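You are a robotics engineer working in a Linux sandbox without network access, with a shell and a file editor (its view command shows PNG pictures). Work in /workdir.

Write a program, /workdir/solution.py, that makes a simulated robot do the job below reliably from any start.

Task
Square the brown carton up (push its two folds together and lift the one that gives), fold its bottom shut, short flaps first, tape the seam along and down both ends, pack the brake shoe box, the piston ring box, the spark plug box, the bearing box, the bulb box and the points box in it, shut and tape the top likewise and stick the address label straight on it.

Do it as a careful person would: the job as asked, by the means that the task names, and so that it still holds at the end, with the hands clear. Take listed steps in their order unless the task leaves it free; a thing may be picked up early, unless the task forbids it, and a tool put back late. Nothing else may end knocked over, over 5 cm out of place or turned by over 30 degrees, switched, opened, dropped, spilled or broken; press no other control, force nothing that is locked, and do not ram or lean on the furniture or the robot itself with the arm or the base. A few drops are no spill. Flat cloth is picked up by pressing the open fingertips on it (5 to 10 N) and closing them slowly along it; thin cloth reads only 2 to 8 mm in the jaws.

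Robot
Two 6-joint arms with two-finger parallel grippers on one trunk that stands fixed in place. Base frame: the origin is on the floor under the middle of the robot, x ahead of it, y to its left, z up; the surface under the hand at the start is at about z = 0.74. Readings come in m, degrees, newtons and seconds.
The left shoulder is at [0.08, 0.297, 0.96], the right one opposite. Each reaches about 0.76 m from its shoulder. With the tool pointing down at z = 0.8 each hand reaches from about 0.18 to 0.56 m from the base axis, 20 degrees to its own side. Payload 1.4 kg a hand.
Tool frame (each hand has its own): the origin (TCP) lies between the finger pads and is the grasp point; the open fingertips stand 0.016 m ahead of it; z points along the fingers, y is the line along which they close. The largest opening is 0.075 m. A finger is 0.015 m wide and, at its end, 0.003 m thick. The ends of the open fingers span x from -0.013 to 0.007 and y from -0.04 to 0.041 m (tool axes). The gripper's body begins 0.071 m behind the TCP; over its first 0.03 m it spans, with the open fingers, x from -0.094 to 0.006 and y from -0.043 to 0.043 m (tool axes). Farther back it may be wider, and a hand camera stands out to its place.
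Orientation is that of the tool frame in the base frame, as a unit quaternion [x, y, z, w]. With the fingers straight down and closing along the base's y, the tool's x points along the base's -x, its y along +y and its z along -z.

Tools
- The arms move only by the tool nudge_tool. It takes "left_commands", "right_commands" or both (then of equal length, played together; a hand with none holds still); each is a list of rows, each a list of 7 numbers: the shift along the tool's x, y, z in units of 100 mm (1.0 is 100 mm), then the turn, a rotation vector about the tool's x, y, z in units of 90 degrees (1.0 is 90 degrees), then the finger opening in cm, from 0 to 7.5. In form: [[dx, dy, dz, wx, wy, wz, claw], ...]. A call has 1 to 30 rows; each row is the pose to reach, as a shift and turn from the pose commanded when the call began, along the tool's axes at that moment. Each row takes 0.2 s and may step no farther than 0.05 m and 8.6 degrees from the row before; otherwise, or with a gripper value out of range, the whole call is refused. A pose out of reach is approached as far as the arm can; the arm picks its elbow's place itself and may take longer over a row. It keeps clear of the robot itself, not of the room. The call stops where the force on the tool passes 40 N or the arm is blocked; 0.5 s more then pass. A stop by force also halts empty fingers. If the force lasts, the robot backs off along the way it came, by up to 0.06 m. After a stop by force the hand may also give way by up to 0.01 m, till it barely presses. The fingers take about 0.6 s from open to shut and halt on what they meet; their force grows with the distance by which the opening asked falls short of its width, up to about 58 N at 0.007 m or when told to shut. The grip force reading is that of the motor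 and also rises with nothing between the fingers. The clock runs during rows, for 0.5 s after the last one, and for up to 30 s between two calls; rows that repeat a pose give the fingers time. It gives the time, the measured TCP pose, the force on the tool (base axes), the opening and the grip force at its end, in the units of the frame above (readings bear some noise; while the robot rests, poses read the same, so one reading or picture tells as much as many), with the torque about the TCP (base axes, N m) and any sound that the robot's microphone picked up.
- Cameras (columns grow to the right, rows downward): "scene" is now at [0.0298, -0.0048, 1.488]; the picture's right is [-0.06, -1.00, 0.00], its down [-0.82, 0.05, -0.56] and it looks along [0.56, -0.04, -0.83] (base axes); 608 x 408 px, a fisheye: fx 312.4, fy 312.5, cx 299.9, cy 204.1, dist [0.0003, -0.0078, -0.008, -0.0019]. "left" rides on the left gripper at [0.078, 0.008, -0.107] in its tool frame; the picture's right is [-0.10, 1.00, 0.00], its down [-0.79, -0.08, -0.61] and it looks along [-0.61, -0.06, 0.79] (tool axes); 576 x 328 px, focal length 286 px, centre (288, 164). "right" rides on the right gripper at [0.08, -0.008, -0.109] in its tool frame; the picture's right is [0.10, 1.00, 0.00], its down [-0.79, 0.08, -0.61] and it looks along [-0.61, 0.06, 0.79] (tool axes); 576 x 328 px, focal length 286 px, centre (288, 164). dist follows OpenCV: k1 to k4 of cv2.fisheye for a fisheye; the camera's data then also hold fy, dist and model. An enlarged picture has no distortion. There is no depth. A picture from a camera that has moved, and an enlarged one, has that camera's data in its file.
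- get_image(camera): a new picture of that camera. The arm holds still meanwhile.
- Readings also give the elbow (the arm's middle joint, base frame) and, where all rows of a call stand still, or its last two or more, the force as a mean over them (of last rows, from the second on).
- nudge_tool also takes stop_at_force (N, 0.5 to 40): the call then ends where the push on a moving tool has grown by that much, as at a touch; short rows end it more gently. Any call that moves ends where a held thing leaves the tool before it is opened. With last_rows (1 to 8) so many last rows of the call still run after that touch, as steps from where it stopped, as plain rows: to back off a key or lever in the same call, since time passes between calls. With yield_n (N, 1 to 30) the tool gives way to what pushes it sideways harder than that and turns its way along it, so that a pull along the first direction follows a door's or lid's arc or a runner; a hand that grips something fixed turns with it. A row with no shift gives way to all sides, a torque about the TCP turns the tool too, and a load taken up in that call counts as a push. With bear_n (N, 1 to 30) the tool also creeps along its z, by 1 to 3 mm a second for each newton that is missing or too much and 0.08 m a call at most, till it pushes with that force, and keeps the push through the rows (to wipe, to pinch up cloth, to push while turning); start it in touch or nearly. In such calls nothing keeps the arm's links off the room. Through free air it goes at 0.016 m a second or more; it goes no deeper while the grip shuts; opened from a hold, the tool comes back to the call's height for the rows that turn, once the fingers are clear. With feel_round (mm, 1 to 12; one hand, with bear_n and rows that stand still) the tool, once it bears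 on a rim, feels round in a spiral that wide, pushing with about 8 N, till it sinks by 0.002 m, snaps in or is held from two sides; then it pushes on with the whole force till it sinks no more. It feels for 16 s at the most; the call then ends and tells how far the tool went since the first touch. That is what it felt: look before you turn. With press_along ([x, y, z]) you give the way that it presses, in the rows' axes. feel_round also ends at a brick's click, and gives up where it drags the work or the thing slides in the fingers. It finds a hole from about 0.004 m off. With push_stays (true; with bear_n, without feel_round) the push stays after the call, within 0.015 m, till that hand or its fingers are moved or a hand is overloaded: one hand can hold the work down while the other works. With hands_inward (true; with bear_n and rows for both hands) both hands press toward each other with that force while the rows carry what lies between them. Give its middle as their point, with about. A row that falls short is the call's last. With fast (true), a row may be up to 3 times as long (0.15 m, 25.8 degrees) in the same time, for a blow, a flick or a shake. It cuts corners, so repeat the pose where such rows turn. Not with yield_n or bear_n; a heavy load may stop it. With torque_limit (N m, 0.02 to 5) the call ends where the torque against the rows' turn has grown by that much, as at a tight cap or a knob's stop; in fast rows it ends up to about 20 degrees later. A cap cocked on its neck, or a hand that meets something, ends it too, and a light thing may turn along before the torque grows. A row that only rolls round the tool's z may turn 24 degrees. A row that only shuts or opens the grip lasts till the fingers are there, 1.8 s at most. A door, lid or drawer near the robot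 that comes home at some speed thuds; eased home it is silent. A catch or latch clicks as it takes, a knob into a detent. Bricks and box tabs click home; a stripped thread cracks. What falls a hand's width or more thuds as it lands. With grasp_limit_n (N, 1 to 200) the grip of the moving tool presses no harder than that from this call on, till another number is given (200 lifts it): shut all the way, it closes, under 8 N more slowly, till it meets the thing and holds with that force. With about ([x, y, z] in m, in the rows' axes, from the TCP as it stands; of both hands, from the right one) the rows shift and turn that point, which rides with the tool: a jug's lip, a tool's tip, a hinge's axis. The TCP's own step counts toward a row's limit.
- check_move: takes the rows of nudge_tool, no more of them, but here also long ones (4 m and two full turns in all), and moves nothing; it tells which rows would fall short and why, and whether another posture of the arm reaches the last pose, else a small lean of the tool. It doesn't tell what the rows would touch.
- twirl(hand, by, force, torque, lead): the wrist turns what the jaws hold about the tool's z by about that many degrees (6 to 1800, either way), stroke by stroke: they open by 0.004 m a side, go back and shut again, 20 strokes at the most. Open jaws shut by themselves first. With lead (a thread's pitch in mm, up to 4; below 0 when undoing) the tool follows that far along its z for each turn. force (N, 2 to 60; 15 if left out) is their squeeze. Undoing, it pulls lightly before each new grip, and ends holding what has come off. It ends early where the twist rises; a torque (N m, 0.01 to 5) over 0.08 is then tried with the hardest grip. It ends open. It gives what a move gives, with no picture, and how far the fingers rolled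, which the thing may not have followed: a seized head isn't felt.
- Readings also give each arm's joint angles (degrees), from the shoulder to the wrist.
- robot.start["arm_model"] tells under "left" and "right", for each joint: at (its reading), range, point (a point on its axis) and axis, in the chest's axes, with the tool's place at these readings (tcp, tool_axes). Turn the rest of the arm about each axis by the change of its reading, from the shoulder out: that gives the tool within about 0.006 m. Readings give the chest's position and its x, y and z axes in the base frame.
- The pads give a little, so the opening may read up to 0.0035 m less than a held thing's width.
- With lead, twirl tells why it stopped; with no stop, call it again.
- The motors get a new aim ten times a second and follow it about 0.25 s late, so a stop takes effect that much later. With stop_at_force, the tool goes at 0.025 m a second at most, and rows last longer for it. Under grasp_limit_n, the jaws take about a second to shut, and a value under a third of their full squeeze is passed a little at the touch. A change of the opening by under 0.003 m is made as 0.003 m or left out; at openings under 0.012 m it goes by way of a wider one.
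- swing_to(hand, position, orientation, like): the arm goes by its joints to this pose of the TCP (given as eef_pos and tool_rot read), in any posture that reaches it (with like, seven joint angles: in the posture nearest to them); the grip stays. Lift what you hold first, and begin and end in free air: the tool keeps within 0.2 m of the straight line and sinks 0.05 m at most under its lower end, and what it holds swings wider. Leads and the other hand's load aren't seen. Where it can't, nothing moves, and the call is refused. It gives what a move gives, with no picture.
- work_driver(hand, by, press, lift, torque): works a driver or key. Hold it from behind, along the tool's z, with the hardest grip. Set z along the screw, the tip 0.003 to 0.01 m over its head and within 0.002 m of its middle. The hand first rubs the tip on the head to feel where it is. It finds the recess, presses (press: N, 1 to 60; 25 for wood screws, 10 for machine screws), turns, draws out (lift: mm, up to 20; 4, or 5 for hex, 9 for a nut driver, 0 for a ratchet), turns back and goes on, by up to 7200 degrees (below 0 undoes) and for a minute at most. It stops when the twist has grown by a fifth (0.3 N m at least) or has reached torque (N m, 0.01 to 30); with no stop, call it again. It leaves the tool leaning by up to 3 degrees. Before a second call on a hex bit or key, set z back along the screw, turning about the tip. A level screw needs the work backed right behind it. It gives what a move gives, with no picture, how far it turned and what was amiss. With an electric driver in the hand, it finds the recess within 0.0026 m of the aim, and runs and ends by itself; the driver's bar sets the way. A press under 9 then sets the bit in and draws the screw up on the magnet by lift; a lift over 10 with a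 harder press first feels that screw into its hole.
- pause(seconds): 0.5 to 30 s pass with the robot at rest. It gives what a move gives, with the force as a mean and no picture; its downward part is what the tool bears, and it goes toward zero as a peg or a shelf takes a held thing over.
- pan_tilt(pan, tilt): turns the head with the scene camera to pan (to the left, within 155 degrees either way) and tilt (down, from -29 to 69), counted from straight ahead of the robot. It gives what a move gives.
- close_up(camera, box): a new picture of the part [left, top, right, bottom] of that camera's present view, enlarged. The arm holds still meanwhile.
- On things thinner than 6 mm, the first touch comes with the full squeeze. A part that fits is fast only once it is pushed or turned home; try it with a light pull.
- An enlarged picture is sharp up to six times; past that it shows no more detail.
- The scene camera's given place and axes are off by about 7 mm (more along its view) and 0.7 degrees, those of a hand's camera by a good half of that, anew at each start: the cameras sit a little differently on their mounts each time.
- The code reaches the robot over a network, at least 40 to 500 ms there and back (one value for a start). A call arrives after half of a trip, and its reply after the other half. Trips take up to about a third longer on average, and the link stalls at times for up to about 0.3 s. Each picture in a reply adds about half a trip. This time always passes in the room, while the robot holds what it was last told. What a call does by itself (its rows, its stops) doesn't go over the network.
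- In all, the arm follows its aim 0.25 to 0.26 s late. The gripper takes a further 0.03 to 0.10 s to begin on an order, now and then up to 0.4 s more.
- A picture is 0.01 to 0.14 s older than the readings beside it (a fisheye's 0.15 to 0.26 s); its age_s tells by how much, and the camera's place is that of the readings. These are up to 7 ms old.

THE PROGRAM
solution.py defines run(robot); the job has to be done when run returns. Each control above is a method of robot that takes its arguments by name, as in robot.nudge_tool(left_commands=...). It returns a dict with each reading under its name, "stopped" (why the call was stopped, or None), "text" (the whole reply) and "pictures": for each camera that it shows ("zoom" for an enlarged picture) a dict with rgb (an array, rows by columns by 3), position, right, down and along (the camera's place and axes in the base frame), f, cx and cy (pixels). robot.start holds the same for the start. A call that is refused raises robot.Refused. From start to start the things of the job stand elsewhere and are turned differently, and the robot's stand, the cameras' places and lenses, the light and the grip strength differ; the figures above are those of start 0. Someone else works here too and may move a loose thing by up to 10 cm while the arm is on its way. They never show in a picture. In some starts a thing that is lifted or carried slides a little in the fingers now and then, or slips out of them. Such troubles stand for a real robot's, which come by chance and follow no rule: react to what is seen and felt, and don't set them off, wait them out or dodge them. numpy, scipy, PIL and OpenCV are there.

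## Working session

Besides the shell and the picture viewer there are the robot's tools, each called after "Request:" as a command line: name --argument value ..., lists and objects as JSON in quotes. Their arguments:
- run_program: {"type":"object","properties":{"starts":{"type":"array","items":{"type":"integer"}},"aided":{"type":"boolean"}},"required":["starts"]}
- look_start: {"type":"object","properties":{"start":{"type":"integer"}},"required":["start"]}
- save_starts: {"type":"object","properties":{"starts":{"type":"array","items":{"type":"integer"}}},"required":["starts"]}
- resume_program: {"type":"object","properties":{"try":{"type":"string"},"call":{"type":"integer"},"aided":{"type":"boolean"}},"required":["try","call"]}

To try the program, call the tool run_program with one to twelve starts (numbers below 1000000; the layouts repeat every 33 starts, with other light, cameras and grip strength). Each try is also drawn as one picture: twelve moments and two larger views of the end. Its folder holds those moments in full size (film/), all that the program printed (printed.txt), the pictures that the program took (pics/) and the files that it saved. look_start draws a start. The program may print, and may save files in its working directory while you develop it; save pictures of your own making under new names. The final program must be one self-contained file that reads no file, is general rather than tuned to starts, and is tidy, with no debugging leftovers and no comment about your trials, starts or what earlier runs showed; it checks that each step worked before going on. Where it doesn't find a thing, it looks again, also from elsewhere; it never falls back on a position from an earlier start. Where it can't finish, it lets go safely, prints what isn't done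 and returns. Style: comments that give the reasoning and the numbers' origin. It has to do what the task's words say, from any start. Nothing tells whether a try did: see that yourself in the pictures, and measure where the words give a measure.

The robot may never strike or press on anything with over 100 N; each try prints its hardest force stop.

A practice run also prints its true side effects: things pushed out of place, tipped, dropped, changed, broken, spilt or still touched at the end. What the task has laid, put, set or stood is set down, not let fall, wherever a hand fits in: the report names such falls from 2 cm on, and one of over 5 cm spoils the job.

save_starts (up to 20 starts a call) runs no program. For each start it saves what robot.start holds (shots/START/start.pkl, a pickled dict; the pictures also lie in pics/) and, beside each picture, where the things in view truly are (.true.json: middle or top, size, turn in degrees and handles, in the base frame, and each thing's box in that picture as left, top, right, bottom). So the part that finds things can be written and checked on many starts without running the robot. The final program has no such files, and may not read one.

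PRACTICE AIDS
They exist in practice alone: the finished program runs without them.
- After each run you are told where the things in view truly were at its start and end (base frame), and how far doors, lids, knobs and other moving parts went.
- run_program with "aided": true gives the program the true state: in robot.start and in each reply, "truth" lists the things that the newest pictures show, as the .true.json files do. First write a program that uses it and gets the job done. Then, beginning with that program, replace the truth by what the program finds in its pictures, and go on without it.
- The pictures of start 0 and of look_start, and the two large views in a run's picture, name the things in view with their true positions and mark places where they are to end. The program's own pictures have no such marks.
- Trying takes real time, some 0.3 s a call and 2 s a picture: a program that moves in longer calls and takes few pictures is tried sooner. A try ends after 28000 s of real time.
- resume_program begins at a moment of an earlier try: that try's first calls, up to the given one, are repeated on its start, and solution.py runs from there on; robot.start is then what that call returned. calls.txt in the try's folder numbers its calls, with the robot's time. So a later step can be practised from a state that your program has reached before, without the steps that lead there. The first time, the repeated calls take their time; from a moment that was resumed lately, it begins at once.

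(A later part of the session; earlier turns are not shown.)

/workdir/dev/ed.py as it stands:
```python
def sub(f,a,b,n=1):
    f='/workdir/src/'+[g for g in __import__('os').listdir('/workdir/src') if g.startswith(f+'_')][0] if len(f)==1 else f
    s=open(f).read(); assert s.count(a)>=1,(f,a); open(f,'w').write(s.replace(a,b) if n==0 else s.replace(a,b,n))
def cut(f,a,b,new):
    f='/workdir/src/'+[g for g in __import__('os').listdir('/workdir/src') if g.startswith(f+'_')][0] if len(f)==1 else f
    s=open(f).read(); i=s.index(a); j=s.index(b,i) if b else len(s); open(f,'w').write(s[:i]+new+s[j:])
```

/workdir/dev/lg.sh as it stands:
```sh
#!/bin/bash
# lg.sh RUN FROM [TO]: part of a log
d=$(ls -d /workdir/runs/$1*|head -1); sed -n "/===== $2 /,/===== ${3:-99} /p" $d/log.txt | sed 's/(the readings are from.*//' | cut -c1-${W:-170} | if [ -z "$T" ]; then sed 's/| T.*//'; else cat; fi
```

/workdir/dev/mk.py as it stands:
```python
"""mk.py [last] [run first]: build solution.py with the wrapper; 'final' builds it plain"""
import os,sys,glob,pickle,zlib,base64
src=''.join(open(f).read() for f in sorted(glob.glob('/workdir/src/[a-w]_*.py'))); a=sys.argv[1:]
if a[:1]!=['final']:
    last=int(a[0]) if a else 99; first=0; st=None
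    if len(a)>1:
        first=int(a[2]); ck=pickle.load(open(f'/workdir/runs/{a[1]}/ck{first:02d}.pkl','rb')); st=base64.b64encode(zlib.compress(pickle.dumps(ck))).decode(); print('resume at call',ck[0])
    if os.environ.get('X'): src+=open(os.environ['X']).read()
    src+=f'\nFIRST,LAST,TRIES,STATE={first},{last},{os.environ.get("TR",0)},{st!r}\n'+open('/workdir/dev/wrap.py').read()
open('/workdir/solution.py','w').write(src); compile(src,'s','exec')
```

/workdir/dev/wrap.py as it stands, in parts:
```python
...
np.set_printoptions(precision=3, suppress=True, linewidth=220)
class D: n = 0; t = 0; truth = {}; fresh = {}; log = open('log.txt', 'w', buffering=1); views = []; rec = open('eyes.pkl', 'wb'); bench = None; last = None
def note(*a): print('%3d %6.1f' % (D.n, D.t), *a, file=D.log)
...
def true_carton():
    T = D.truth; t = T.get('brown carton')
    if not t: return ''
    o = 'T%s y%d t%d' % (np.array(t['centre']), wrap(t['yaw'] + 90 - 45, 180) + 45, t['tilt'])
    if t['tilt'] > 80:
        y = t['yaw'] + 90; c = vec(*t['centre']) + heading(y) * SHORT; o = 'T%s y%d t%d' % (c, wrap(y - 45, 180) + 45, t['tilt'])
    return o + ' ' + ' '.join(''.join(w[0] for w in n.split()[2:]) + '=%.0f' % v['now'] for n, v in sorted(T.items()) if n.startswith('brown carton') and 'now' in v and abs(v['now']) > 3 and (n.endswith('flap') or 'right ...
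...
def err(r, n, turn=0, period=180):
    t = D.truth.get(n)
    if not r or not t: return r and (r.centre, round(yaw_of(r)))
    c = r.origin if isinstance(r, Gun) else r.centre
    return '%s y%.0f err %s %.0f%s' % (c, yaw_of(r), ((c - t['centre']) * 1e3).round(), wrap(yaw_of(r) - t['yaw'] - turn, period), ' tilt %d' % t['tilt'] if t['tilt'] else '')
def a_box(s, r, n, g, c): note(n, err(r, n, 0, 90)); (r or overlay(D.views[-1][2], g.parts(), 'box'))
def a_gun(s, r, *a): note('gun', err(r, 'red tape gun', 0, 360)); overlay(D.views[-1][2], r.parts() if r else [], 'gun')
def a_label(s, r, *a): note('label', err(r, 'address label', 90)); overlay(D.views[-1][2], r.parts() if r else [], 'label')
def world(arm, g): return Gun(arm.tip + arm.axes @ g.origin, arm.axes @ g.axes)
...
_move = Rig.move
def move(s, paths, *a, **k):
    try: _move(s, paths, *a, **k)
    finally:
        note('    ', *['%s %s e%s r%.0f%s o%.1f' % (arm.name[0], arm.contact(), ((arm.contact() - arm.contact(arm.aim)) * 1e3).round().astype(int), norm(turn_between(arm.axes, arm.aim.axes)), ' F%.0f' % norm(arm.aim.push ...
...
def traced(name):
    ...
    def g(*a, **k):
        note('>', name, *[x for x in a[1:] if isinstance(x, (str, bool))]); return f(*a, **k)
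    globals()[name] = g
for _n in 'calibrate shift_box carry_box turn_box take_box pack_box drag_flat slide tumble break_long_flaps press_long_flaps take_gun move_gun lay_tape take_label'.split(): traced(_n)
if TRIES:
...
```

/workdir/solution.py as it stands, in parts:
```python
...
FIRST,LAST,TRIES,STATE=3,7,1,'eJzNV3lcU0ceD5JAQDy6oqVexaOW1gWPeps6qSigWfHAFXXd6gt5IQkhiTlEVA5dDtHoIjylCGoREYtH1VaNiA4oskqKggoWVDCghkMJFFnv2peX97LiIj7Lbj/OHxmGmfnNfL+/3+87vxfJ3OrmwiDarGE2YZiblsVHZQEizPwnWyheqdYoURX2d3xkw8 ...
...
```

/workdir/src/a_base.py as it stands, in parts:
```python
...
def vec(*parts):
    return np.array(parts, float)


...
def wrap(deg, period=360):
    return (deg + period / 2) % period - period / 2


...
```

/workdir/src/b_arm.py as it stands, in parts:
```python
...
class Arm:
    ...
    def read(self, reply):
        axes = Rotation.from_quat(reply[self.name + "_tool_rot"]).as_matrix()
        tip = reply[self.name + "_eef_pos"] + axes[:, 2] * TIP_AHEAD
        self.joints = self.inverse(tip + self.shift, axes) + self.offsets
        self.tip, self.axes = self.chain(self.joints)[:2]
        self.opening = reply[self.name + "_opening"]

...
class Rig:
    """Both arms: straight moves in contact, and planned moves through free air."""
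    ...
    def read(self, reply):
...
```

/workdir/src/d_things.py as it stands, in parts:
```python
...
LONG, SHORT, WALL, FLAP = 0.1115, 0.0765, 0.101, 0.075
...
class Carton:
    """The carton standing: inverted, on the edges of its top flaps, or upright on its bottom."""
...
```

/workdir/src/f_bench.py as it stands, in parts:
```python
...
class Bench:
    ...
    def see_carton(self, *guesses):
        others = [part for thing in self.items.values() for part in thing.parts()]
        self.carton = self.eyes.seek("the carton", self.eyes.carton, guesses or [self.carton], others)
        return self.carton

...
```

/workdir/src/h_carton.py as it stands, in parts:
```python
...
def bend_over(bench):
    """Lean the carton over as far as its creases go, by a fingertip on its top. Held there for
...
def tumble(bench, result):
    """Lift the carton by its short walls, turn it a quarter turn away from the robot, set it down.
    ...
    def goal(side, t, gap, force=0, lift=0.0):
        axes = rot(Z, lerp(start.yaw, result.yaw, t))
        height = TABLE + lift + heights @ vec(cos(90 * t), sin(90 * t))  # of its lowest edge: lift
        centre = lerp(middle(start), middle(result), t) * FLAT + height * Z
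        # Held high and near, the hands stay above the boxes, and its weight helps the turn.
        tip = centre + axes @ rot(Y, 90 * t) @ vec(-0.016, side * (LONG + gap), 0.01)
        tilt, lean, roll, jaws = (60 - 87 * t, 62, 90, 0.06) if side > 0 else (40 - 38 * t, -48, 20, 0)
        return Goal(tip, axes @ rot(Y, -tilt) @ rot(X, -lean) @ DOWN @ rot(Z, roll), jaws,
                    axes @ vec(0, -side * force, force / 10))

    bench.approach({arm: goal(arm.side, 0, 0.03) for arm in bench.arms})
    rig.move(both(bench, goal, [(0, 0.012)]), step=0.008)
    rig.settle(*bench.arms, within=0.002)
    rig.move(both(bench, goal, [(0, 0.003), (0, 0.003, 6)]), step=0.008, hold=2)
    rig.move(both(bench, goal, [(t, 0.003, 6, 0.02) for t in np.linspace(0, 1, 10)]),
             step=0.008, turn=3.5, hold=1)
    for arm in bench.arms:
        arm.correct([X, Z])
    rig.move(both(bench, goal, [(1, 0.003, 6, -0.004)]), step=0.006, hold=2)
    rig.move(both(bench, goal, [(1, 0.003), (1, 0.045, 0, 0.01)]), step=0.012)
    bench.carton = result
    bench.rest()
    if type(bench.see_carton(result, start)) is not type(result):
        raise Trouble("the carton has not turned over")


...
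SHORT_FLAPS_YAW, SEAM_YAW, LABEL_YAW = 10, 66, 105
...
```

```bash
cd /workdir; T=1 W=200 dev/lg.sh 065 3 | head -90
```

```text
296  397.7 ===== 3 standing it on its top real 3
297  397.7 carton Tube [ 0.44   0.101 -1.5   92.   ] T[0.446 0.103 0.742] y-1 t0 
298  397.7 carton Tube [ 0.44   0.101 -1.5   92.   ] T[0.446 0.103 0.742] y-1 t0 
298  397.7 > tumble
299  397.7 carton Tube [ 0.44   0.101 -1.5   92.   ] T[0.446 0.103 0.742] y-1 t0 
301  404.1      l [0.428 0.245 0.828] e[ 0  0 -1] r3 o60.5 r [ 0.42  -0.038  0.829] e[0 0 1] r1 o0.0 | T[0.446 0.103 0.742] y-1 t0 rw=92
302  404.1 carton Tube [ 0.44   0.101 -1.5   92.   ] T[0.446 0.103 0.742] y-1 t0 rw=92
303  405.5      l [0.424 0.228 0.826] e[-3  1 -3] r1 o60.5 r [ 0.414 -0.021  0.825] e[-7 -2 -4] r0 o0.0 | T[0.446 0.103 0.742] y-1 t0 rw=92
304  406.5      l [0.424 0.227 0.825] e[-3  0 -3] r1 o60.5 r [ 0.422 -0.018  0.831] e[1 2 2] r1 o0.0 | T[0.446 0.103 0.742] y-1 t0 rw=92
305  407.6      l [0.424 0.226 0.827] e[-3 -1 -1] r1 o60.5 r [ 0.422 -0.018  0.83 ] e[1 1 1] r1 o0.0 | T[0.446 0.103 0.742] y-1 t0 rw=92
306  408.6      l [0.427 0.227 0.829] e[0 0 1] r1 o60.5 r [ 0.422 -0.018  0.829] e[1 1 1] r1 o0.0 | T[0.446 0.103 0.742] y-1 t0 rw=92
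307  410.6      l [0.431 0.219 0.834] e[4 1 6] r1 F6 o60.5 r [ 0.42  -0.012  0.829] e[-1 -2  1] r1 F6 o0.0 | T[0.447 0.102 0.743] y-1 t0 rw=91
309  418.2      l [0.404 0.13  0.918] e[  4 -14  16] r5 F6 o60.5 r [ 0.427 -0.061  0.913] e[-12  20  11] r4 F6 o0.0 | T[0.417 0.114 0.742] y6 t0 rw=78
310  420.0      l [0.407 0.121 0.91 ] e[  7 -23  32] r9 F6 o60.1 r [ 0.439 -0.06   0.887] e[-1 21  8] r4 F6 o0.0 | T[0.417 0.114 0.742] y6 t0 rw=73
311  421.9      l [0.401 0.174 0.916] e[  8 -12  23] r6 o60.1 r [ 0.453 -0.12   0.885] e[ 6  3 -8] r1 o0.0 | T[0.417 0.114 0.742] y6 t0 rw=94
313  427.0 carton Tube [ 0.411  0.114  6.5   92.   ] T[0.417 0.115 0.742] y6 t0 rw=94
313  427.0 PRINT Stopped: the carton has not turned over. Not done: standing it on its top, folding the short bottom flaps, folding the long bottom flaps, taping the bottom, laying the carton down, st
313  427.0 END real 40
```

```bash
cd /workdir/dev; cat > /tmp/e.py <<'E'
from ed import *
sub('/workdir/dev/wrap.py','''    try: _move(s, paths, *a, **k)
    finally:''','''    first = next(iter(paths.values()))
    if D.trace and isinstance(first, list):
        for i in range(len(first)): move(s, {arm: p[i] for arm, p in paths.items()}, *a, **{**k, 'hold': k.get('hold', 0) * (i == len(first) - 1)})
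        return
    try: _move(s, paths, *a, **k)
    finally:''')
sub('/workdir/dev/wrap.py','''else '')
Rig.move = move''','''else '')
        if D.trace:
            s.read(s.robot.get_image(camera='scene')); note('          ', true_carton(), *['%s=%s' % (n[13:15], v['centre']) for n, v in sorted(D.fresh.items()) if n.endswith(('left wall', 'right wall'))])
Rig.move = move''')
sub('/workdir/dev/wrap.py','class D: n = 0;','class D: trace = False; n = 0;')
sub('/workdir/dev/wrap.py',"isinstance(x, (str, bool))]); return f(*a, **k)","""isinstance(x, (str, bool))]); D.trace, was = name in TRACE, D.trace
        try: return f(*a, **k)
        finally: D.trace = was""")
sub('/workdir/dev/wrap.py',"drag_flat slide","drag_flat lift_fold bend_over slide")
sub('/workdir/dev/mk.py',"FIRST,LAST,TRIES,STATE={first}","TRACE={os.environ.get(\"TRACE\",\"\").split()}\\nFIRST,LAST,TRIES,STATE={first}")
E
PYTHONPATH=. python /tmp/e.py; TRACE=tumble TR=1 python mk.py 4 061_start0 3
```

```text
resume at call 294
```

Request:
resume_program --try "061_start0" --call 294 --aided true

```text
start 0: the program ran to its end; ended at 436 s after 49 calls; force stops 0; side effects: none; picture: runs/066_start0/film.png
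truly, at the start (base frame, m): brown carton middle [0.344, 0.078, 0.742], turned -83.0 degrees; brake shoe box middle [0.569, 0.407, 0.758], turned 79.0 degrees; brown carton inside top [0.299, 0.073, 0.818], turned -83.0 degrees; piston ring box middle [0.601, 0.225, 0.749], turned -52.0 degrees; spark plug box middle [0.479, 0.257, 0.753], turned 71.0 degrees; bearing box middle [0.683, 0.36, 0.751], turned 177.0 degrees; bulb box middle [0.35, 0.361, 0.759], turned -169.0 degrees; points box middle [0.346, 0.254, 0.752], turned 110.0 degrees; address label middle [0.535, -0.438, 0.815], turned -96.0 degrees; brown carton back bottom flap middle [0.273, -0.081, 0.751], turned to 0.0 degrees (shut 90.0, open 0.0); brown carton back wall middle [0.361, -0.071, 0.751], turned to 178.0 degrees (shut 90.0, open 0.0); brown carton front bottom flap middle [0.255, 0.068, 0.742], turned to 0.0 degrees (shut 90.0, open 0.0); brown carton left bottom flap middle [0.255, 0.103, 0.748], turned to 0.0 degrees (shut 90.0, open 0.0); brown carton left wall middle [0.339, 0.113, 0.748], turned to 2.0 degrees (shut 90.0, open 0.0); brown carton back top flap middle [0.449, -0.06, 0.751], turned to 0.0 degrees (shut 90.0, open 0.0); brown carton left top flap middle [0.424, 0.123, 0.748], turned to 0.0 degrees (shut 90.0, open 0.0)
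truly, at the end (base frame, m): brown carton middle [0.416, 0.119, 0.742], turned -84.0 degrees; brake shoe box middle [0.57, 0.41, 0.758], turned 79.0 degrees; piston ring box middle [0.496, 0.437, 0.749], turned 0.0 degrees; spark plug box middle [0.407, 0.437, 0.753], turned 16.0 degrees; bearing box middle [0.683, 0.36, 0.751], turned 177.0 degrees; bulb box middle [0.35, 0.361, 0.759], turned -169.0 degrees; points box middle [0.422, 0.377, 0.752], turned -164.0 degrees; address label middle [0.535, -0.438, 0.815], turned -96.0 degrees; brown carton left top flap middle [0.488, 0.242, 0.819], turned to 0.6 degrees (shut 90.0, open 0.0); red tape gun middle [0.428, -0.282, 0.769], turned 6.0 degrees; brown carton back top flap middle [0.504, 0.134, 0.895], turned to 0.1 degrees (shut 90.0, open 0.0); brown carton left wall middle [0.404, 0.233, 0.819], turned to 91.7 degrees (shut 90.0, open 0.0); brown carton back wall middle [0.416, 0.124, 0.895], turned to 88.3 degrees (shut 90.0, open 0.0); label feeder middle [0.561, -0.441, 0.777], turned -96.0 degrees; brown carton left bottom flap middle [0.32, 0.224, 0.819], turned to -0.0 degrees (shut 90.0, open 0.0); brown carton back bottom flap middle [0.328, 0.114, 0.895], turned to 0.1 degrees (shut 90.0, open 0.0)
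truly, parts that move: brown carton back bottom flap turns from 90 (shut) to 0 (open) degrees: 0 at the start, 0 to 0.1 on the way, 0.1 at the end; brown carton back wall turns from 90 (shut) to 0 (open) degrees: 178 at the start, 86.2 to 178 on the way, 88.3 at the end; brown carton front bottom flap turns from 90 (shut) to 0 (open) degrees: 0 at the start, 0 to 0 on the way, 0 at the end; brown carton left bottom flap turns from 90 (shut) to 0 (open) degrees: 0 at the start, 0 to 0 on the way, -0 at the end; brown carton left wall turns from 90 (shut) to 0 (open) degrees: 2 at the start, 2 to 93.9 on the way, 91.7 at the end; brown carton back top flap turns from 90 (shut) to 0 (open) degrees: 0 at the start, 0 to 0.1 on the way, 0.1 at the end; brown carton left top flap turns from 90 (shut) to 0 (open) degrees: 0 at the start, 0 to 0.7 on the way, 0.6 at the end; brown carton right wall turns from 90 (shut) to 0 (open) degrees: 91.7 at the start, 54.9 to 93.8 on the way, 93.1 at the end
Stopped: the carton has not turned over. Not done: standing it on its top, folding the short bottom flaps, folding the long bottom flaps, taping the bottom, laying the carton down, standing it upright, packing the boxes, folding the short top flaps, folding the long top flaps, taping the top, sticking on the label, putting the tape gun back
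calls 343 t 435.9 real 82
```

```bash
cd /workdir; W=200 dev/lg.sh 066 3 | sed -n 18,46p
```

```text
313  410.3            T[0.446 0.103 0.742] y-2 t0 rw=90 le=[0.449, 0.216, 0.819] ri=[0.443, -0.008, 0.819]
314  412.0      l [0.43  0.22  0.831] e[3 1 2] r1 F6 o60.1 r [ 0.423 -0.012  0.829] e[ 2 -1  1] r1 F6 o0.0 
315  412.0            T[0.446 0.102 0.742] y-1 t0 rw=91 le=[0.449, 0.215, 0.819] ri=[0.444, -0.008, 0.819]
316  413.3      l [0.427 0.218 0.846] e[ 0  0 -2] r1 F6 o60.5 r [ 0.42  -0.013  0.837] e[ -1  -2 -11] r1 F6 o0.0 
317  413.3            T[0.441 0.101 0.753] y-1 t2 rw=93 le=[0.446, 0.214, 0.834] ri=[0.44, -0.009, 0.826]
318  414.8      l [0.424 0.209 0.873] e[ 1 -1  1] r1 F6 o60.5 r [ 0.421 -0.021  0.858] e[ -2  -2 -14] r2 F6 o0.0 
319  414.8            T[0.427 0.094 0.775] y0 t10 rw=94 le=[0.44, 0.206, 0.858] ri=[0.439, -0.017, 0.844]
320  416.1      l [0.416 0.189 0.898] e[ -4 -13   6] r4 F6 o60.1 r [ 0.418 -0.014  0.891] e[-6 14 -1] r3 F6 o0.0 
321  416.1            T[0.421 0.122 0.776] y6 t18 rw=55 le=[0.412, 0.206, 0.816] ri=[0.436, -0.005, 0.883]
322  417.5      l [0.411 0.177 0.917] e[ -6 -16   9] r5 F6 o60.1 r [ 0.417 -0.019  0.909] e[-9 16  1] r3 F6 o0.0 
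323  417.5            T[0.417 0.115 0.779] y7 t20 rw=57 le=[0.405, 0.203, 0.817] ri=[0.433, -0.006, 0.891]
324  418.9      l [0.409 0.165 0.935] e[ -5 -19  16] r6 F6 o60.5 r [ 0.419 -0.024  0.932] e[-9 20 12] r5 F6 o0.0 
325  418.9            T[0.416 0.117 0.742] y7 t0 rw=77 le=[0.405, 0.212, 0.817] ri=[0.431, -0.01, 0.817]
326  420.3      l [0.408 0.158 0.943] e[ -3 -19  17] r6 F6 o60.5 r [ 0.42  -0.032  0.938] e[-11  20  12] r4 F6 o0.0 
327  420.3            T[0.416 0.117 0.742] y7 t0 rw=77 le=[0.405, 0.212, 0.817] ri=[0.431, -0.01, 0.817]
328  421.6      l [0.408 0.151 0.945] e[  0 -18  17] r6 F6 o60.5 r [ 0.423 -0.039  0.94 ] e[-10  20  12] r4 F6 o0.0 
329  421.6            T[0.416 0.117 0.742] y7 t0 rw=77 le=[0.405, 0.212, 0.817] ri=[0.431, -0.01, 0.817]
330  422.9      l [0.406 0.144 0.941] e[  1 -16  17] r5 F6 o60.5 r [ 0.425 -0.046  0.937] e[-10  21  13] r4 F6 o0.0 
331  422.9            T[0.416 0.117 0.742] y7 t0 rw=77 le=[0.405, 0.212, 0.817] ri=[0.431, -0.01, 0.817]
332  424.3      l [0.406 0.138 0.932] e[  3 -14  16] r5 F6 o60.5 r [ 0.428 -0.053  0.928] e[-10  21  13] r4 F6 o0.0 
333  424.3            T[0.416 0.117 0.742] y7 t0 rw=77 le=[0.405, 0.212, 0.817] ri=[0.431, -0.01, 0.817]
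334  425.8      l [0.404 0.13  0.918] e[  4 -15  15] r4 F6 o60.5 r [ 0.431 -0.06   0.915] e[-9 21 13] r4 F6 o0.0 
335  425.8            T[0.416 0.117 0.742] y7 t0 rw=77 le=[0.405, 0.212, 0.817] ri=[0.431, -0.01, 0.817]
336  427.7      l [0.407 0.121 0.91 ] e[  7 -23  31] r9 F6 o60.1 r [ 0.439 -0.059  0.888] e[-1 22  9] r4 F6 o0.0 
337  427.7            T[0.416 0.117 0.742] y7 t0 rw=73 le=[0.405, 0.206, 0.816] ri=[0.432, -0.016, 0.815]
338  429.2      l [0.407 0.126 0.909] e[  7 -18  27] r8 o60.1 r [ 0.446 -0.078  0.877] e[ 6  3 -5] r1 o0.0 
339  429.2            T[0.416 0.117 0.742] y7 t0 rw=74 le=[0.405, 0.207, 0.816] ri=[0.431, -0.015, 0.815]
340  430.8      l [0.401 0.173 0.916] e[  8 -12  23] r6 o60.1 r [ 0.452 -0.119  0.886] e[ 5  4 -6] r1 o0.0 
341  430.8            T[0.416 0.117 0.742] y7 t0 rw=93 le=[0.402, 0.232, 0.818] ri=[0.429, 0.01, 0.819]
```

```bash
cd /workdir; ls runs/066_start0/pics | tail -30 | head -30 | tr '\n' ' '; cat dev/crop.py dev/mont.py
```

```text
357_scene.json 357_scene.png 359_scene.json 359_scene.png 361_scene.json 361_scene.png 363_scene.json 363_scene.png 365_scene.json 365_scene.png 367_scene.json 367_scene.png 369_scene.json 369_scene.png 371_scene.json 371_scene.png 373_scene.json 373_scene.png 375_scene.json 375_scene.png 377_scene.json 377_scene.png 379_scene.json 379_scene.png 381_scene.json 381_scene.png 383_scene.json 383_scene.png 385_zoom.json 385_zoom.png import sys
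from PIL import Image,ImageDraw
b=eval(sys.argv[1]); cols=int(sys.argv[2]); w=int(sys.argv[3]); fs=sys.argv[4:]
h=int(w*(b[3]-b[1])/(b[2]-b[0])); M=Image.new('RGB',(w*min(cols,len(fs)),h*((len(fs)-1)//cols+1))); d=ImageDraw.Draw(M)
for i,f in enumerate(fs):
    M.paste(Image.open(f).convert('RGB').crop(b).resize((w,h),Image.LANCZOS),(i%cols*w,i//cols*h)); d.text((i%cols*w+2,i//cols*h+2),f.split('/')[-1][:-4],fill=(255,255,0))
M.save('/workdir/v/m.png')
import sys
from PIL import Image,ImageDraw
def mont(files,out,cols=3,w=608):
    ims=[Image.open(f).convert('RGB') for f in files]
    ims=[i.resize((w,int(i.height*w/i.width)),Image.LANCZOS) if i.width!=w else i for i in ims]
    rows=[ims[i:i+cols] for i in range(0,len(ims),cols)]
    H=sum(max(i.height for i in r) for r in rows)
    M=Image.new('RGB',(w*min(cols,len(ims)),H));y=0;k=0;d=ImageDraw.Draw(M)
    for r in rows:
        for j,i in enumerate(r):
            M.paste(i,(j*w,y)); d.text((j*w+3,y+3),files[k].split('/')[-1][:-4],fill=(255,255,0));k+=1
        y+=max(i.height for i in r)
    M.save(out)
if __name__=='__main__':
    mont(sys.argv[3:],'/workdir/v/m.png',int(sys.argv[1]),int(sys.argv[2]))
```

```bash
cd /workdir/runs/066_start0/pics; ls *scene.png | tail -18 | tr '\n' ' '; python /workdir/dev/crop.py "(130,80,400,290)" 2 600 357_scene.png 359_scene.png 361_scene.png 363_scene.png
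```

```text
349_scene.png 351_scene.png 353_scene.png 355_scene.png 357_scene.png 359_scene.png 361_scene.png 363_scene.png 365_scene.png 367_scene.png 369_scene.png 371_scene.png 373_scene.png 375_scene.png 377_scene.png 379_scene.png 381_scene.png 383_scene.png 
```

View /workdir/v/m.png

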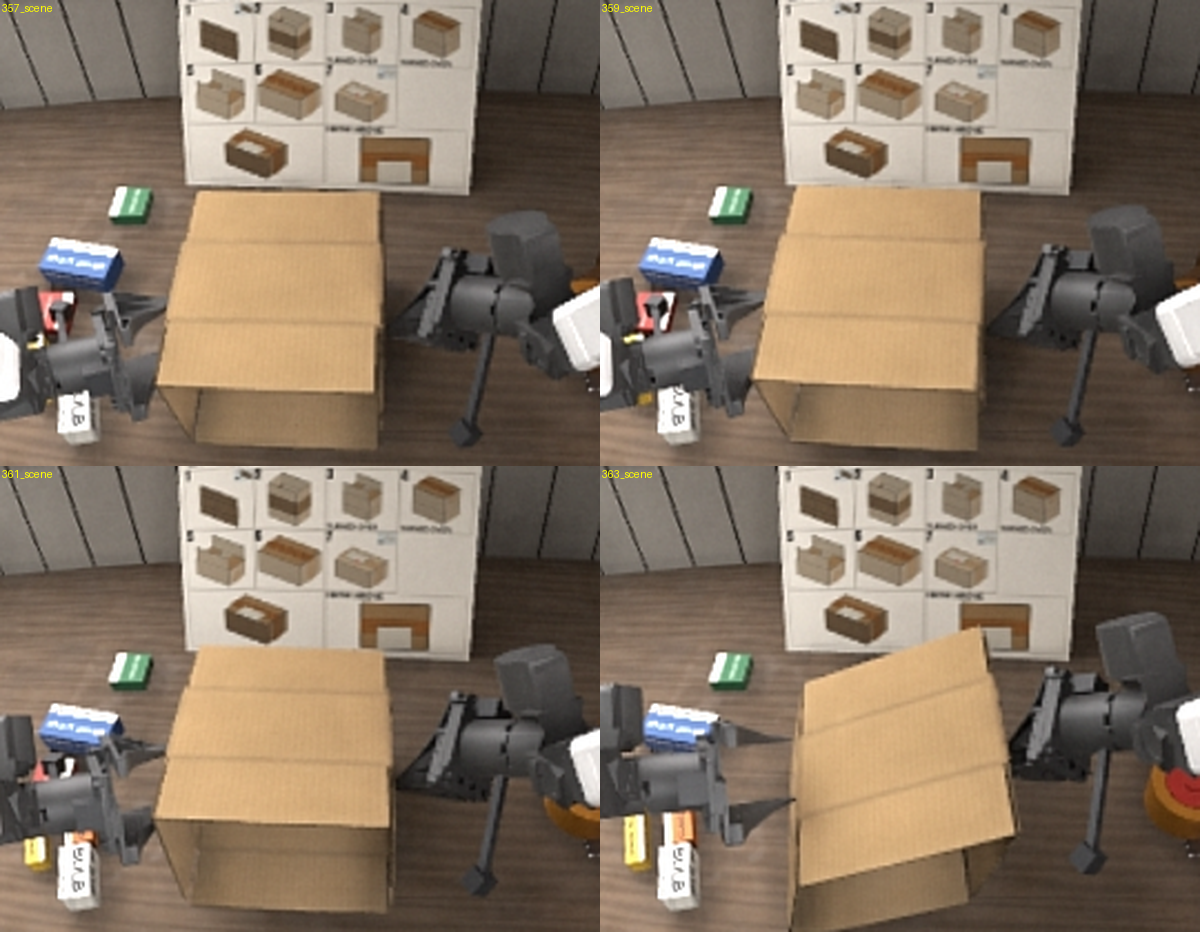

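```bash
cd /workdir/dev; cat > /tmp/e.py <<'E'
from ed import *
sub('/workdir/dev/wrap.py',"s.read(s.robot.get_image(camera='scene')); note('          ', true_carton(),","f = D.last; s.read(s.robot.get_image(camera='scene')); note('          ', true_carton(), 'f', *[f.get(a.name + '_wrist_force') for a in paths],")
sub('h','(0, 0.003, 6)]','(0, 0.003, 10)]')
sub('h','(t, 0.003, 6, 0.02)','(t, 0.003, 10, 0.02)')
sub('h','(1, 0.003, 6, -0.004)','(1, 0.003, 10, -0.004)')
sub('h','force / 10))','force / 14))')
E
PYTHONPATH=. python /tmp/e.py; TRACE=tumble TR=1 python mk.py 4 061_start0 3
```

```text
resume at call 294
```

Request:
resume_program --try "061_start0" --call 294 --aided true

```text
start 0: the program ran to its end; ended at 454 s after 60 calls; force stops 0; side effects: none; picture: runs/067_start0/film.png
truly, at the start (base frame, m): brown carton middle [0.344, 0.078, 0.742], turned -83.0 degrees; brake shoe box middle [0.569, 0.407, 0.758], turned 79.0 degrees; brown carton inside top [0.299, 0.073, 0.818], turned -83.0 degrees; piston ring box middle [0.601, 0.225, 0.749], turned -52.0 degrees; spark plug box middle [0.479, 0.257, 0.753], turned 71.0 degrees; bearing box middle [0.683, 0.36, 0.751], turned 177.0 degrees; bulb box middle [0.35, 0.361, 0.759], turned -169.0 degrees; points box middle [0.346, 0.254, 0.752], turned 110.0 degrees; address label middle [0.535, -0.438, 0.815], turned -96.0 degrees; brown carton back bottom flap middle [0.273, -0.081, 0.751], turned to 0.0 degrees (shut 90.0, open 0.0); brown carton back wall middle [0.361, -0.071, 0.751], turned to 178.0 degrees (shut 90.0, open 0.0); brown carton front bottom flap middle [0.255, 0.068, 0.742], turned to 0.0 degrees (shut 90.0, open 0.0); brown carton left bottom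 flap middle [0.255, 0.103, 0.748], turned to 0.0 degrees (shut 90.0, open 0.0); brown carton left wall middle [0.339, 0.113, 0.748], turned to 2.0 degrees (shut 90.0, open 0.0); brown carton back top flap middle [0.449, -0.06, 0.751], turned to 0.0 degrees (shut 90.0, open 0.0); brown carton left top flap middle [0.424, 0.123, 0.748], turned to 0.0 degrees (shut 90.0, open 0.0)
truly, at the end (base frame, m): brown carton middle [0.549, 0.141, 0.856], turned -127.0 degrees; brake shoe box middle [0.57, 0.41, 0.758], turned 79.0 degrees; brown carton inside top [0.591, 0.109, 0.927], turned -127.0 degrees; piston ring box middle [0.496, 0.437, 0.749], turned 0.0 degrees; spark plug box middle [0.407, 0.437, 0.753], turned 16.0 degrees; bearing box middle [0.683, 0.36, 0.751], turned 177.0 degrees; bulb box middle [0.35, 0.361, 0.759], turned -169.0 degrees; points box middle [0.422, 0.377, 0.752], turned -164.0 degrees; address label middle [0.535, -0.438, 0.815], turned -96.0 degrees; brown carton front bottom flap middle [0.521, 0.162, 0.938], turned to 0.7 degrees (shut 90.0, open 0.0); brown carton left bottom flap middle [0.637, 0.198, 0.964], turned to 1.2 degrees (shut 90.0, open 0.0); brown carton right bottom flap middle [0.503, 0.02, 0.964], turned to 0.1 degrees (shut 90.0, open 0.0); red tape gun middle [0.428, -0.282, 0.769], turned 6.0 degrees; brown carton right wall middle [0.529, 0.0, 0.886], turned to 80.0 degrees (shut 90.0, open 0.0); label feeder middle [0.561, -0.441, 0.777], turned -96.0 degrees; brown carton back bottom flap middle [0.617, 0.058, 0.997], turned to 0.0 degrees (shut 90.0, open 0.0)
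truly, parts that move: brown carton back bottom flap turns from 90 (shut) to 0 (open) degrees: 0 at the start, 0 to 0 on the way, 0 at the end; brown carton back wall turns from 90 (shut) to 0 (open) degrees: 178 at the start, 54.5 to 178 on the way, 100 at the end; brown carton front bottom flap turns from 90 (shut) to 0 (open) degrees: 0 at the start, 0 to 0.7 on the way, 0.7 at the end; brown carton left bottom flap turns from 90 (shut) to 0 (open) degrees: 0 at the start, 0 to 1.5 on the way, 1.2 at the end; brown carton left wall turns from 90 (shut) to 0 (open) degrees: 2 at the start, 2 to 125.5 on the way, 122.3 at the end; brown carton back top flap turns from 90 (shut) to 0 (open) degrees: 0 at the start, 0 to 0 on the way, 0 at the end; brown carton left top flap turns from 90 (shut) to 0 (open) degrees: 0 at the start, 0 to 0.7 on the way, 0.7 at the end; brown carton right wall turns from 90 (shut) to 0 (open) degrees: 91.7 at the start, 80 to 125.5 on the way, 80 at the end
Stopped: the carton is not to be seen. Not done: standing it on its top, folding the short bottom flaps, folding the long bottom flaps, taping the bottom, laying the carton down, standing it upright, packing the boxes, folding the short top flaps, folding the long top flaps, taping the top, sticking on the label, putting the tape gun back
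calls 354 t 453.9 real 114
```

```bash
cd /workdir; W=200 dev/lg.sh 067 3 | sed -n 19,48p
```

```text
314  412.1      l [0.43  0.219 0.832] e[3 1 3] r1 F10 o60.1 r [ 0.422 -0.011  0.83 ] e[1 0 1] r1 F10 o0.0 
315  412.1            T[0.446 0.102 0.742] y-1 t0 rw=91 f [0.9, 10.1, -2.1] [-0.2, -10.6, 0.5] le=[0.449, 0.215, 0.819] ri=[0.444, -0.008, 0.819]
316  413.4      l [0.431 0.217 0.854] e[ 4 -2  5] r1 F10 o60.1 r [ 0.418 -0.013  0.837] e[ -3  -2 -11] r1 F10 o0.0 
317  413.4            T[0.446 0.099 0.757] y-3 t4 rw=95 f [2.1, 8.2, -3.0] [0.3, -10.4, -3.7] le=[0.45, 0.212, 0.841] ri=[0.439, -0.011, 0.826]
318  414.9      l [0.425 0.206 0.878] e[ 2 -4  7] r3 F10 o60.1 r [ 0.419 -0.022  0.854] e[ -4  -3 -18] r2 F10 o0.0 
319  414.9            T[0.429 0.091 0.776] y-1 t11 rw=97 f [1.6, 10.6, -2.2] [-0.9, -9.2, -5.0] le=[0.442, 0.203, 0.865] ri=[0.438, -0.019, 0.84]
320  416.3      l [0.409 0.177 0.899] e[-10 -24   7] r6 F10 o60.5 r [ 0.414 -0.005  0.9  ] e[-10  23   8] r6 F10 o0.0 
321  416.3            T[0.456 0.094 0.851] y-22 t43 rw=123 f [-0.8, 0.2, -2.5] [-0.5, -1.0, -1.7] le=[0.522, 0.175, 0.979] ri=[0.453, -0.002, 0.861]
322  417.6      l [0.405 0.165 0.922] e[-12 -28  14] r9 F10 o60.5 r [ 0.41  -0.009  0.917] e[-16  27   9] r6 F10 o0.0 
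323  417.6            T[0.46  0.097 0.86 ] y-25 t51 rw=125 f [-1.1, 0.7, -1.2] [-3.8, -1.7, -2.0] le=[0.522, 0.154, 1.004] ri=[0.453, 0.004, 0.855]
324  418.9      l [0.405 0.156 0.94 ] e[ -8 -29  21] r9 F10 o60.5 r [ 0.413 -0.016  0.936] e[-15  27  17] r6 F10 o0.0 
325  418.9            T[0.455 0.09  0.87 ] y-29 t54 rw=126 f [-3.3, 0.0, -1.4] [-3.8, -0.9, -1.1] le=[0.533, 0.149, 1.006] ri=[0.45, -0.003, 0.865]
326  420.3      l [0.406 0.148 0.95 ] e[ -5 -28  24] r9 F10 o60.5 r [ 0.414 -0.023  0.942] e[-16  28  16] r6 F10 o0.0 
327  420.3            T[0.458 0.087 0.875] y-32 t56 rw=125 f [-2.1, 1.7, 1.1] [-3.3, -0.8, -1.0] le=[0.54, 0.14, 1.01] ri=[0.452, -0.006, 0.866]
328  421.6      l [0.406 0.141 0.953] e[ -2 -28  26] r9 F10 o60.5 r [ 0.416 -0.031  0.943] e[-17  28  16] r7 F10 o0.0 
329  421.6            T[0.463 0.086 0.877] y-34 t57 rw=122 f [-0.1, 0.6, 0.3] [-6.2, -2.4, -0.9] le=[0.549, 0.131, 1.011] ri=[0.454, -0.01, 0.867]
330  423.0      l [0.406 0.133 0.948] e[  0 -27  24] r8 F10 o60.5 r [ 0.418 -0.037  0.942] e[-17  30  18] r7 F10 o0.0 
331  423.0            T[0.474 0.089 0.88 ] y-40 t59 rw=116 f [-4.0, 0.3, -1.3] [-7.2, -1.2, -1.9] ri=[0.455, -0.013, 0.867]
332  424.3      l [0.406 0.127 0.94 ] e[  3 -25  25] r8 F10 o60.5 r [ 0.421 -0.044  0.935] e[-17  30  19] r7 F10 o0.0 
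333  424.3            T[0.485 0.091 0.883] y-43 t60 rw=109 f [-5.2, -0.7, -0.2] [-7.2, -1.3, -1.1] ri=[0.46, -0.02, 0.867]
334  426.0      l [0.407 0.12  0.928] e[  7 -24  26] r8 F10 o60.1 r [ 0.424 -0.049  0.922] e[-16  32  20] r7 F10 o0.0 
335  426.0            T[0.491 0.089 0.885] y-42 t61 rw=105 f [-2.9, -0.1, 0.5] [0.8, 0.4, 0.8] ri=[0.468, -0.026, 0.869]
336  427.9      l [0.403 0.119 0.898] e[  3 -25  20] r8 F10 o60.5 r [ 0.435 -0.047  0.895] e[-5 34 16] r7 F10 o0.0 
337  427.9            T[0.549 0.141 0.856] y-37 t67 rw=80 f [0.7, 1.3, 1.7] [-0.2, -1.7, 1.8] ri=[0.529, 0.0, 0.886]
338  429.5      l [0.399 0.141 0.88 ] e[-1 -3 -2] r1 o60.5 r [ 0.449 -0.077  0.877] e[ 9  4 -6] r1 o0.0 
339  429.5            T[0.549 0.141 0.856] y-37 t67 rw=80 f [1.0, -1.1, 0.0] [-4.3, 0.8, 0.8] ri=[0.529, 0.0, 0.886]
340  431.0      l [0.391 0.183 0.889] e[-2 -3 -3] r1 o60.5 r [ 0.454 -0.119  0.885] e[ 7  3 -8] r1 o0.0 
341  431.0            T[0.549 0.141 0.856] y-37 t67 rw=80 f [-4.2, -2.8, 0.2] [-2.5, 0.7, 0.3] ri=[0.529, 0.0, 0.886]
344  436.1 carton None T[0.549 0.141 0.856] y-37 t67 rw=80
348  441.9 carton None T[0.549 0.141 0.856] y-37 t67 rw=80
```

```bash
cd /workdir/dev; cp ../src/h_carton.py /tmp/h_three.py; cat > /tmp/e.py <<'E'
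from ed import *
sub('h','(0, 0.003, 10)]','(0, 0.003, 4)]')
sub('h','(t, 0.003, 10, 0.02)','(t, 0.003, 4, 0.02)')
sub('h','(1, 0.003, 10, -0.004)','(1, 0.003, 4, -0.004)')
sub('h','force / 14))','force / 8))')
sub('h','vec(-0.016, side * (LONG + gap), 0.01)','vec(-0.025, side * (LONG + gap), -0.002 * side)')
sub('h','(60 - 87 * t, 62, 90, 0.06) if side > 0 else (40 - 38 * t, -48, 20, 0)','(45 - 50 * t, 48 * side, -20 * side, 0)')
E
PYTHONPATH=. python /tmp/e.py; TRACE=tumble TR=1 python mk.py 4 061_start0 3
```

```text
resume at call 294
```

Request:
resume_program --try "061_start0" --call 294 --aided true

```text
start 0: the program ran to its end; ended at 434 s after 51 calls; force stops 0; side effects: none; picture: runs/068_start0/film.png
truly, at the start (base frame, m): brown carton middle [0.344, 0.078, 0.742], turned -83.0 degrees; brake shoe box middle [0.569, 0.407, 0.758], turned 79.0 degrees; brown carton inside top [0.299, 0.073, 0.818], turned -83.0 degrees; piston ring box middle [0.601, 0.225, 0.749], turned -52.0 degrees; spark plug box middle [0.479, 0.257, 0.753], turned 71.0 degrees; bearing box middle [0.683, 0.36, 0.751], turned 177.0 degrees; bulb box middle [0.35, 0.361, 0.759], turned -169.0 degrees; points box middle [0.346, 0.254, 0.752], turned 110.0 degrees; address label middle [0.535, -0.438, 0.815], turned -96.0 degrees; brown carton back bottom flap middle [0.273, -0.081, 0.751], turned to 0.0 degrees (shut 90.0, open 0.0); brown carton back wall middle [0.361, -0.071, 0.751], turned to 178.0 degrees (shut 90.0, open 0.0); brown carton front bottom flap middle [0.255, 0.068, 0.742], turned to 0.0 degrees (shut 90.0, open 0.0); brown carton left bottom flap middle [0.255, 0.103, 0.748], turned to 0.0 degrees (shut 90.0, open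 0.0); brown carton left wall middle [0.339, 0.113, 0.748], turned to 2.0 degrees (shut 90.0, open 0.0); brown carton back top flap middle [0.449, -0.06, 0.751], turned to 0.0 degrees (shut 90.0, open 0.0); brown carton left top flap middle [0.424, 0.123, 0.748], turned to 0.0 degrees (shut 90.0, open 0.0)
truly, at the end (base frame, m): brown carton middle [0.339, 0.027, 0.866], turned -78.0 degrees; brake shoe box middle [0.57, 0.41, 0.758], turned 79.0 degrees; brown carton inside top [0.414, 0.044, 0.911], turned -78.0 degrees; piston ring box middle [0.496, 0.437, 0.749], turned 0.0 degrees; spark plug box middle [0.407, 0.437, 0.753], turned 16.0 degrees; bearing box middle [0.683, 0.36, 0.751], turned 177.0 degrees; bulb box middle [0.35, 0.361, 0.759], turned -169.0 degrees; points box middle [0.422, 0.377, 0.752], turned -164.0 degrees; address label middle [0.535, -0.438, 0.815], turned -96.0 degrees; brown carton right bottom flap middle [0.439, -0.078, 0.951], turned to -0.1 degrees (shut 90.0, open 0.0); brown carton left bottom flap middle [0.393, 0.141, 0.951], turned to -0.0 degrees (shut 90.0, open 0.0); brown carton right wall middle [0.439, -0.078, 0.866], turned to 80.4 degrees (shut 90.0, open 0.0); red tape gun middle [0.428, -0.282, 0.769], turned 6.0 degrees; brown carton back bottom flap middle [0.492, 0.035, 0.955], turned to 0.0 degrees (shut 90.0, open 0.0); brown carton front bottom flap middle [0.339, 0.027, 0.955], turned to 0.0 degrees (shut 90.0, open 0.0); brown carton left wall middle [0.393, 0.141, 0.866], turned to 80.4 degrees (shut 90.0, open 0.0)
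truly, parts that move: brown carton back bottom flap turns from 90 (shut) to 0 (open) degrees: 0 at the start, 0 to 0 on the way, 0 at the end; brown carton back wall turns from 90 (shut) to 0 (open) degrees: 178 at the start, 88.3 to 178 on the way, 99.6 at the end; brown carton front bottom flap turns from 90 (shut) to 0 (open) degrees: 0 at the start, 0 to 0 on the way, 0 at the end; brown carton left bottom flap turns from 90 (shut) to 0 (open) degrees: 0 at the start, 0 to 0 on the way, -0 at the end; brown carton left wall turns from 90 (shut) to 0 (open) degrees: 2 at the start, 2 to 91.7 on the way, 80.4 at the end; brown carton back top flap turns from 90 (shut) to 0 (open) degrees: 0 at the start, 0 to 0 on the way, 0 at the end; brown carton left top flap turns from 90 (shut) to 0 (open) degrees: 0 at the start, 0 to 0.7 on the way, 0.6 at the end; brown carton right wall turns from 90 (shut) to 0 (open) degrees: 91.7 at the start, 80.4 to 91.7 on the way, 80.4 at the end
calls 345 t 434.2 real 83
```

```bash
cd /workdir; W=200 dev/lg.sh 068 3 | sed -n 8,48p
```

```text
303  405.0      l [0.419 0.246 0.816] e[ 0  0 -1] r1 o0.0 r [ 0.411 -0.037  0.821] e[0 0 1] r1 o0.0 
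304  405.0            T[0.446 0.103 0.742] y-1 t0 rw=92 f [1.0, 1.1, 2.4] [0.6, -1.3, 1.9] le=[0.449, 0.217, 0.819] ri=[0.443, -0.006, 0.819]
305  405.0 carton Tube [ 0.44  0.1  -1.5  92.5 ] T[0.446 0.103 0.742] y-1 t0 rw=92
306  406.5      l [0.415 0.226 0.814] e[-3 -1 -2] r1 o0.0 r [ 0.406 -0.02   0.818] e[-5 -1 -3] r0 o0.0 
307  406.5            T[0.446 0.103 0.742] y-1 t0 rw=92 f [0.7, 0.4, -0.7] [-0.6, -1.4, 1.9] le=[0.449, 0.217, 0.819] ri=[0.443, -0.006, 0.819]
308  407.6      l [0.415 0.226 0.814] e[-3 -2 -2] r1 o0.0 r [ 0.411 -0.018  0.821] e[-1  1  1] r1 o0.0 
309  407.6            T[0.446 0.103 0.742] y-1 t0 rw=92 f [0.1, 0.1, -1.0] [-2.1, -2.0, 1.7] le=[0.449, 0.217, 0.819] ri=[0.443, -0.006, 0.819]
310  408.8      l [0.415 0.226 0.814] e[-3 -2 -2] r1 o0.0 r [ 0.411 -0.019  0.821] e[0 0 1] r1 o0.0 
311  408.8            T[0.446 0.103 0.742] y-1 t0 rw=92 f [-0.9, -0.7, -0.9] [-1.6, -1.0, 0.5] le=[0.449, 0.217, 0.819] ri=[0.443, -0.006, 0.819]
312  409.9      l [0.418 0.227 0.816] e[ 0 -1  0] r1 o0.0 r [ 0.411 -0.019  0.819] e[ 0  0 -1] r0 o0.0 
313  409.9            T[0.446 0.103 0.742] y-1 t0 rw=92 f [-0.9, -0.4, -1.8] [-2.4, -1.5, 1.5] le=[0.449, 0.217, 0.819] ri=[0.443, -0.006, 0.819]
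314  411.0      l [0.422 0.222 0.817] e[4 3 1] r1 o0.0 r [ 0.413 -0.013  0.821] e[ 2 -3  0] r1 o0.0 
315  411.0            T[0.446 0.103 0.742] y-1 t0 rw=91 f [2.5, 2.4, -0.5] [-3.1, -3.2, 1.5] le=[0.449, 0.216, 0.819] ri=[0.443, -0.008, 0.819]
316  412.5      l [0.422 0.22  0.818] e[4 2 1] r1 F4 o0.0 r [ 0.413 -0.012  0.822] e[ 1 -2  1] r1 F4 o0.0 
317  412.5            T[0.446 0.104 0.742] y-2 t0 rw=90 f [0.6, 5.1, -0.3] [-2.4, -6.4, 1.1] le=[0.449, 0.216, 0.819] ri=[0.443, -0.008, 0.819]
318  413.8      l [0.419 0.219 0.835] e[ 1  0 -2] r0 F4 o0.0 r [ 0.41  -0.013  0.83 ] e[ -2  -2 -10] r1 F4 o0.0 
319  413.8            T[0.438 0.108 0.753] y-2 t4 rw=88 f [0.0, 4.0, -1.4] [1.0, -2.9, -4.8] le=[0.446, 0.214, 0.834] ri=[0.439, -0.009, 0.825]
320  415.3      l [0.414 0.211 0.86 ] e[ 2  1 -2] r1 F4 o0.0 r [ 0.41  -0.021  0.853] e[ -2  -2 -12] r1 F4 o0.0 
321  415.3            T[0.422 0.103 0.776] y0 t14 rw=87 f [-0.5, 4.2, -2.4] [-0.4, -3.5, -4.4] le=[0.44, 0.207, 0.855] ri=[0.438, -0.017, 0.845]
322  416.9      l [0.41  0.203 0.883] e[ 3  1 -1] r1 F4 o0.0 r [ 0.41  -0.029  0.874] e[ -2  -1 -14] r2 F4 o0.0 
323  416.9            T[0.405 0.096 0.797] y1 t24 rw=86 f [0.0, 5.0, -1.3] [-0.2, -3.1, -3.8] le=[0.435, 0.199, 0.874] ri=[0.437, -0.024, 0.862]
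324  418.3      l [0.404 0.194 0.9  ] e[ 2  2 -2] r1 F4 o0.0 r [ 0.412 -0.037  0.892] e[ -2  -1 -13] r2 F4 o0.0 
325  418.3            T[0.389 0.087 0.817] y3 t34 rw=86 f [-0.7, 5.9, -2.6] [-1.9, -3.1, -3.1] le=[0.427, 0.192, 0.886] ri=[0.437, -0.032, 0.875]
326  419.6      l [0.401 0.186 0.913] e[ 2  2 -3] r0 F4 o0.0 r [ 0.417 -0.045  0.915] e[ 1 -1 -4] r1 F4 o0.0 
327  419.6            T[0.406 0.077 0.893] y5 t97 rw=86 f [-2.4, 4.8, -2.2] [-2.2, -5.0, -1.0] le=[0.397, 0.182, 0.884] ri=[0.415, -0.041, 0.882]
328  420.7      l [0.399 0.177 0.927] e[3 2 2] r1 F4 o0.0 r [ 0.418 -0.054  0.923] e[-1 -1 -5] r1 F4 o0.0 
329  420.7            T[0.406 0.072 0.906] y6 t98 rw=82 f [-2.3, 4.7, -1.3] [-3.7, -5.3, 0.2] le=[0.394, 0.174, 0.898] ri=[0.417, -0.049, 0.892]
330  421.8      l [0.396 0.169 0.934] e[3 2 4] r1 F4 o0.0 r [ 0.421 -0.061  0.927] e[-1 -1 -4] r1 F4 o0.0 
331  421.8            T[0.404 0.064 0.918] y7 t102 rw=82 f [-2.7, 4.6, 0.3] [-4.2, -4.2, -1.2] le=[0.39, 0.165, 0.906] ri=[0.418, -0.057, 0.898]
332  422.9      l [0.394 0.16  0.934] e[2 2 5] r1 F4 o0.0 r [ 0.423 -0.07   0.926] e[-2 -1 -4] r1 F4 o0.0 
333  422.9            T[0.405 0.056 0.917] y8 t101 rw=82 f [-4.4, 3.2, -0.5] [-3.2, -4.5, -1.6] le=[0.388, 0.156, 0.906] ri=[0.42, -0.065, 0.897]
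334  424.1      l [0.393 0.153 0.928] e[3 2 5] r1 F4 o0.0 r [ 0.427 -0.076  0.919] e[-1 -1 -4] r1 F4 o0.0 
335  424.1            T[0.405 0.048 0.914] y10 t103 rw=82 f [-0.1, 4.2, 0.1] [-6.4, -4.4, -1.5] le=[0.386, 0.148, 0.901] ri=[0.423, -0.072, 0.891]
336  425.5      l [0.391 0.145 0.914] e[2 3 3] r1 F4 o0.0 r [ 0.43  -0.083  0.909] e[-2  0 -2] r1 F4 o0.0 
337  425.5            T[0.406 0.043 0.901] y11 t102 rw=81 f [-4.9, 4.4, -1.4] [-5.7, -4.1, -1.3] le=[0.385, 0.141, 0.888] ri=[0.427, -0.079, 0.882]
338  427.4      l [0.392 0.145 0.893] e[4 3 6] r1 F4 o0.0 r [ 0.435 -0.082  0.892] e[3 0 4] r1 F4 o0.0 
339  427.4            T[0.414 0.044 0.866] y12 t90 rw=80 f [-0.4, 5.3, 0.6] [0.5, -3.5, 1.2] le=[0.393, 0.141, 0.866] ri=[0.439, -0.078, 0.866]
340  428.5      l [0.392 0.146 0.893] e[3 3 1] r1 o0.0 r [ 0.435 -0.084  0.891] e[ 3 -2  0] r1 o0.0 
341  428.5            T[0.414 0.043 0.866] y12 t90 rw=80 f [-1.9, 1.1, 0.9] [-3.7, -0.7, 0.0] le=[0.393, 0.141, 0.866] ri=[0.439, -0.078, 0.866]
342  430.0      l [0.379 0.183 0.898] e[-2 -1 -4] r1 o0.0 r [ 0.439 -0.123  0.902] e[0 1 0] r1 o0.0 
343  430.0            T[0.414 0.043 0.866] y12 t90 rw=80 f [1.1, -2.4, -0.6] [-6.6, 1.1, -0.9] le=[0.393, 0.141, 0.866] ri=[0.439, -0.078, 0.866]
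```

```bash
cd /workdir/dev; cat > x2.py <<'E'
def x_test(bench):
    _p=Rig.pause
    for T in (10,25):
        Rig.pause=lambda s,t:_p(s,T)
        bend_over(bench)
        _p(bench.rig,15); bench.see_carton()
    Rig.pause=_p
    tumble(bench, Carton(bench.spot, SHORT_FLAPS_YAW, inverted=True))
STEPS=STEPS[:3]+(('test',x_test),)+STEPS[4:]
E
X=x2.py TR=1 python mk.py 7 061_start0 3
```

```text
resume at call 294
```

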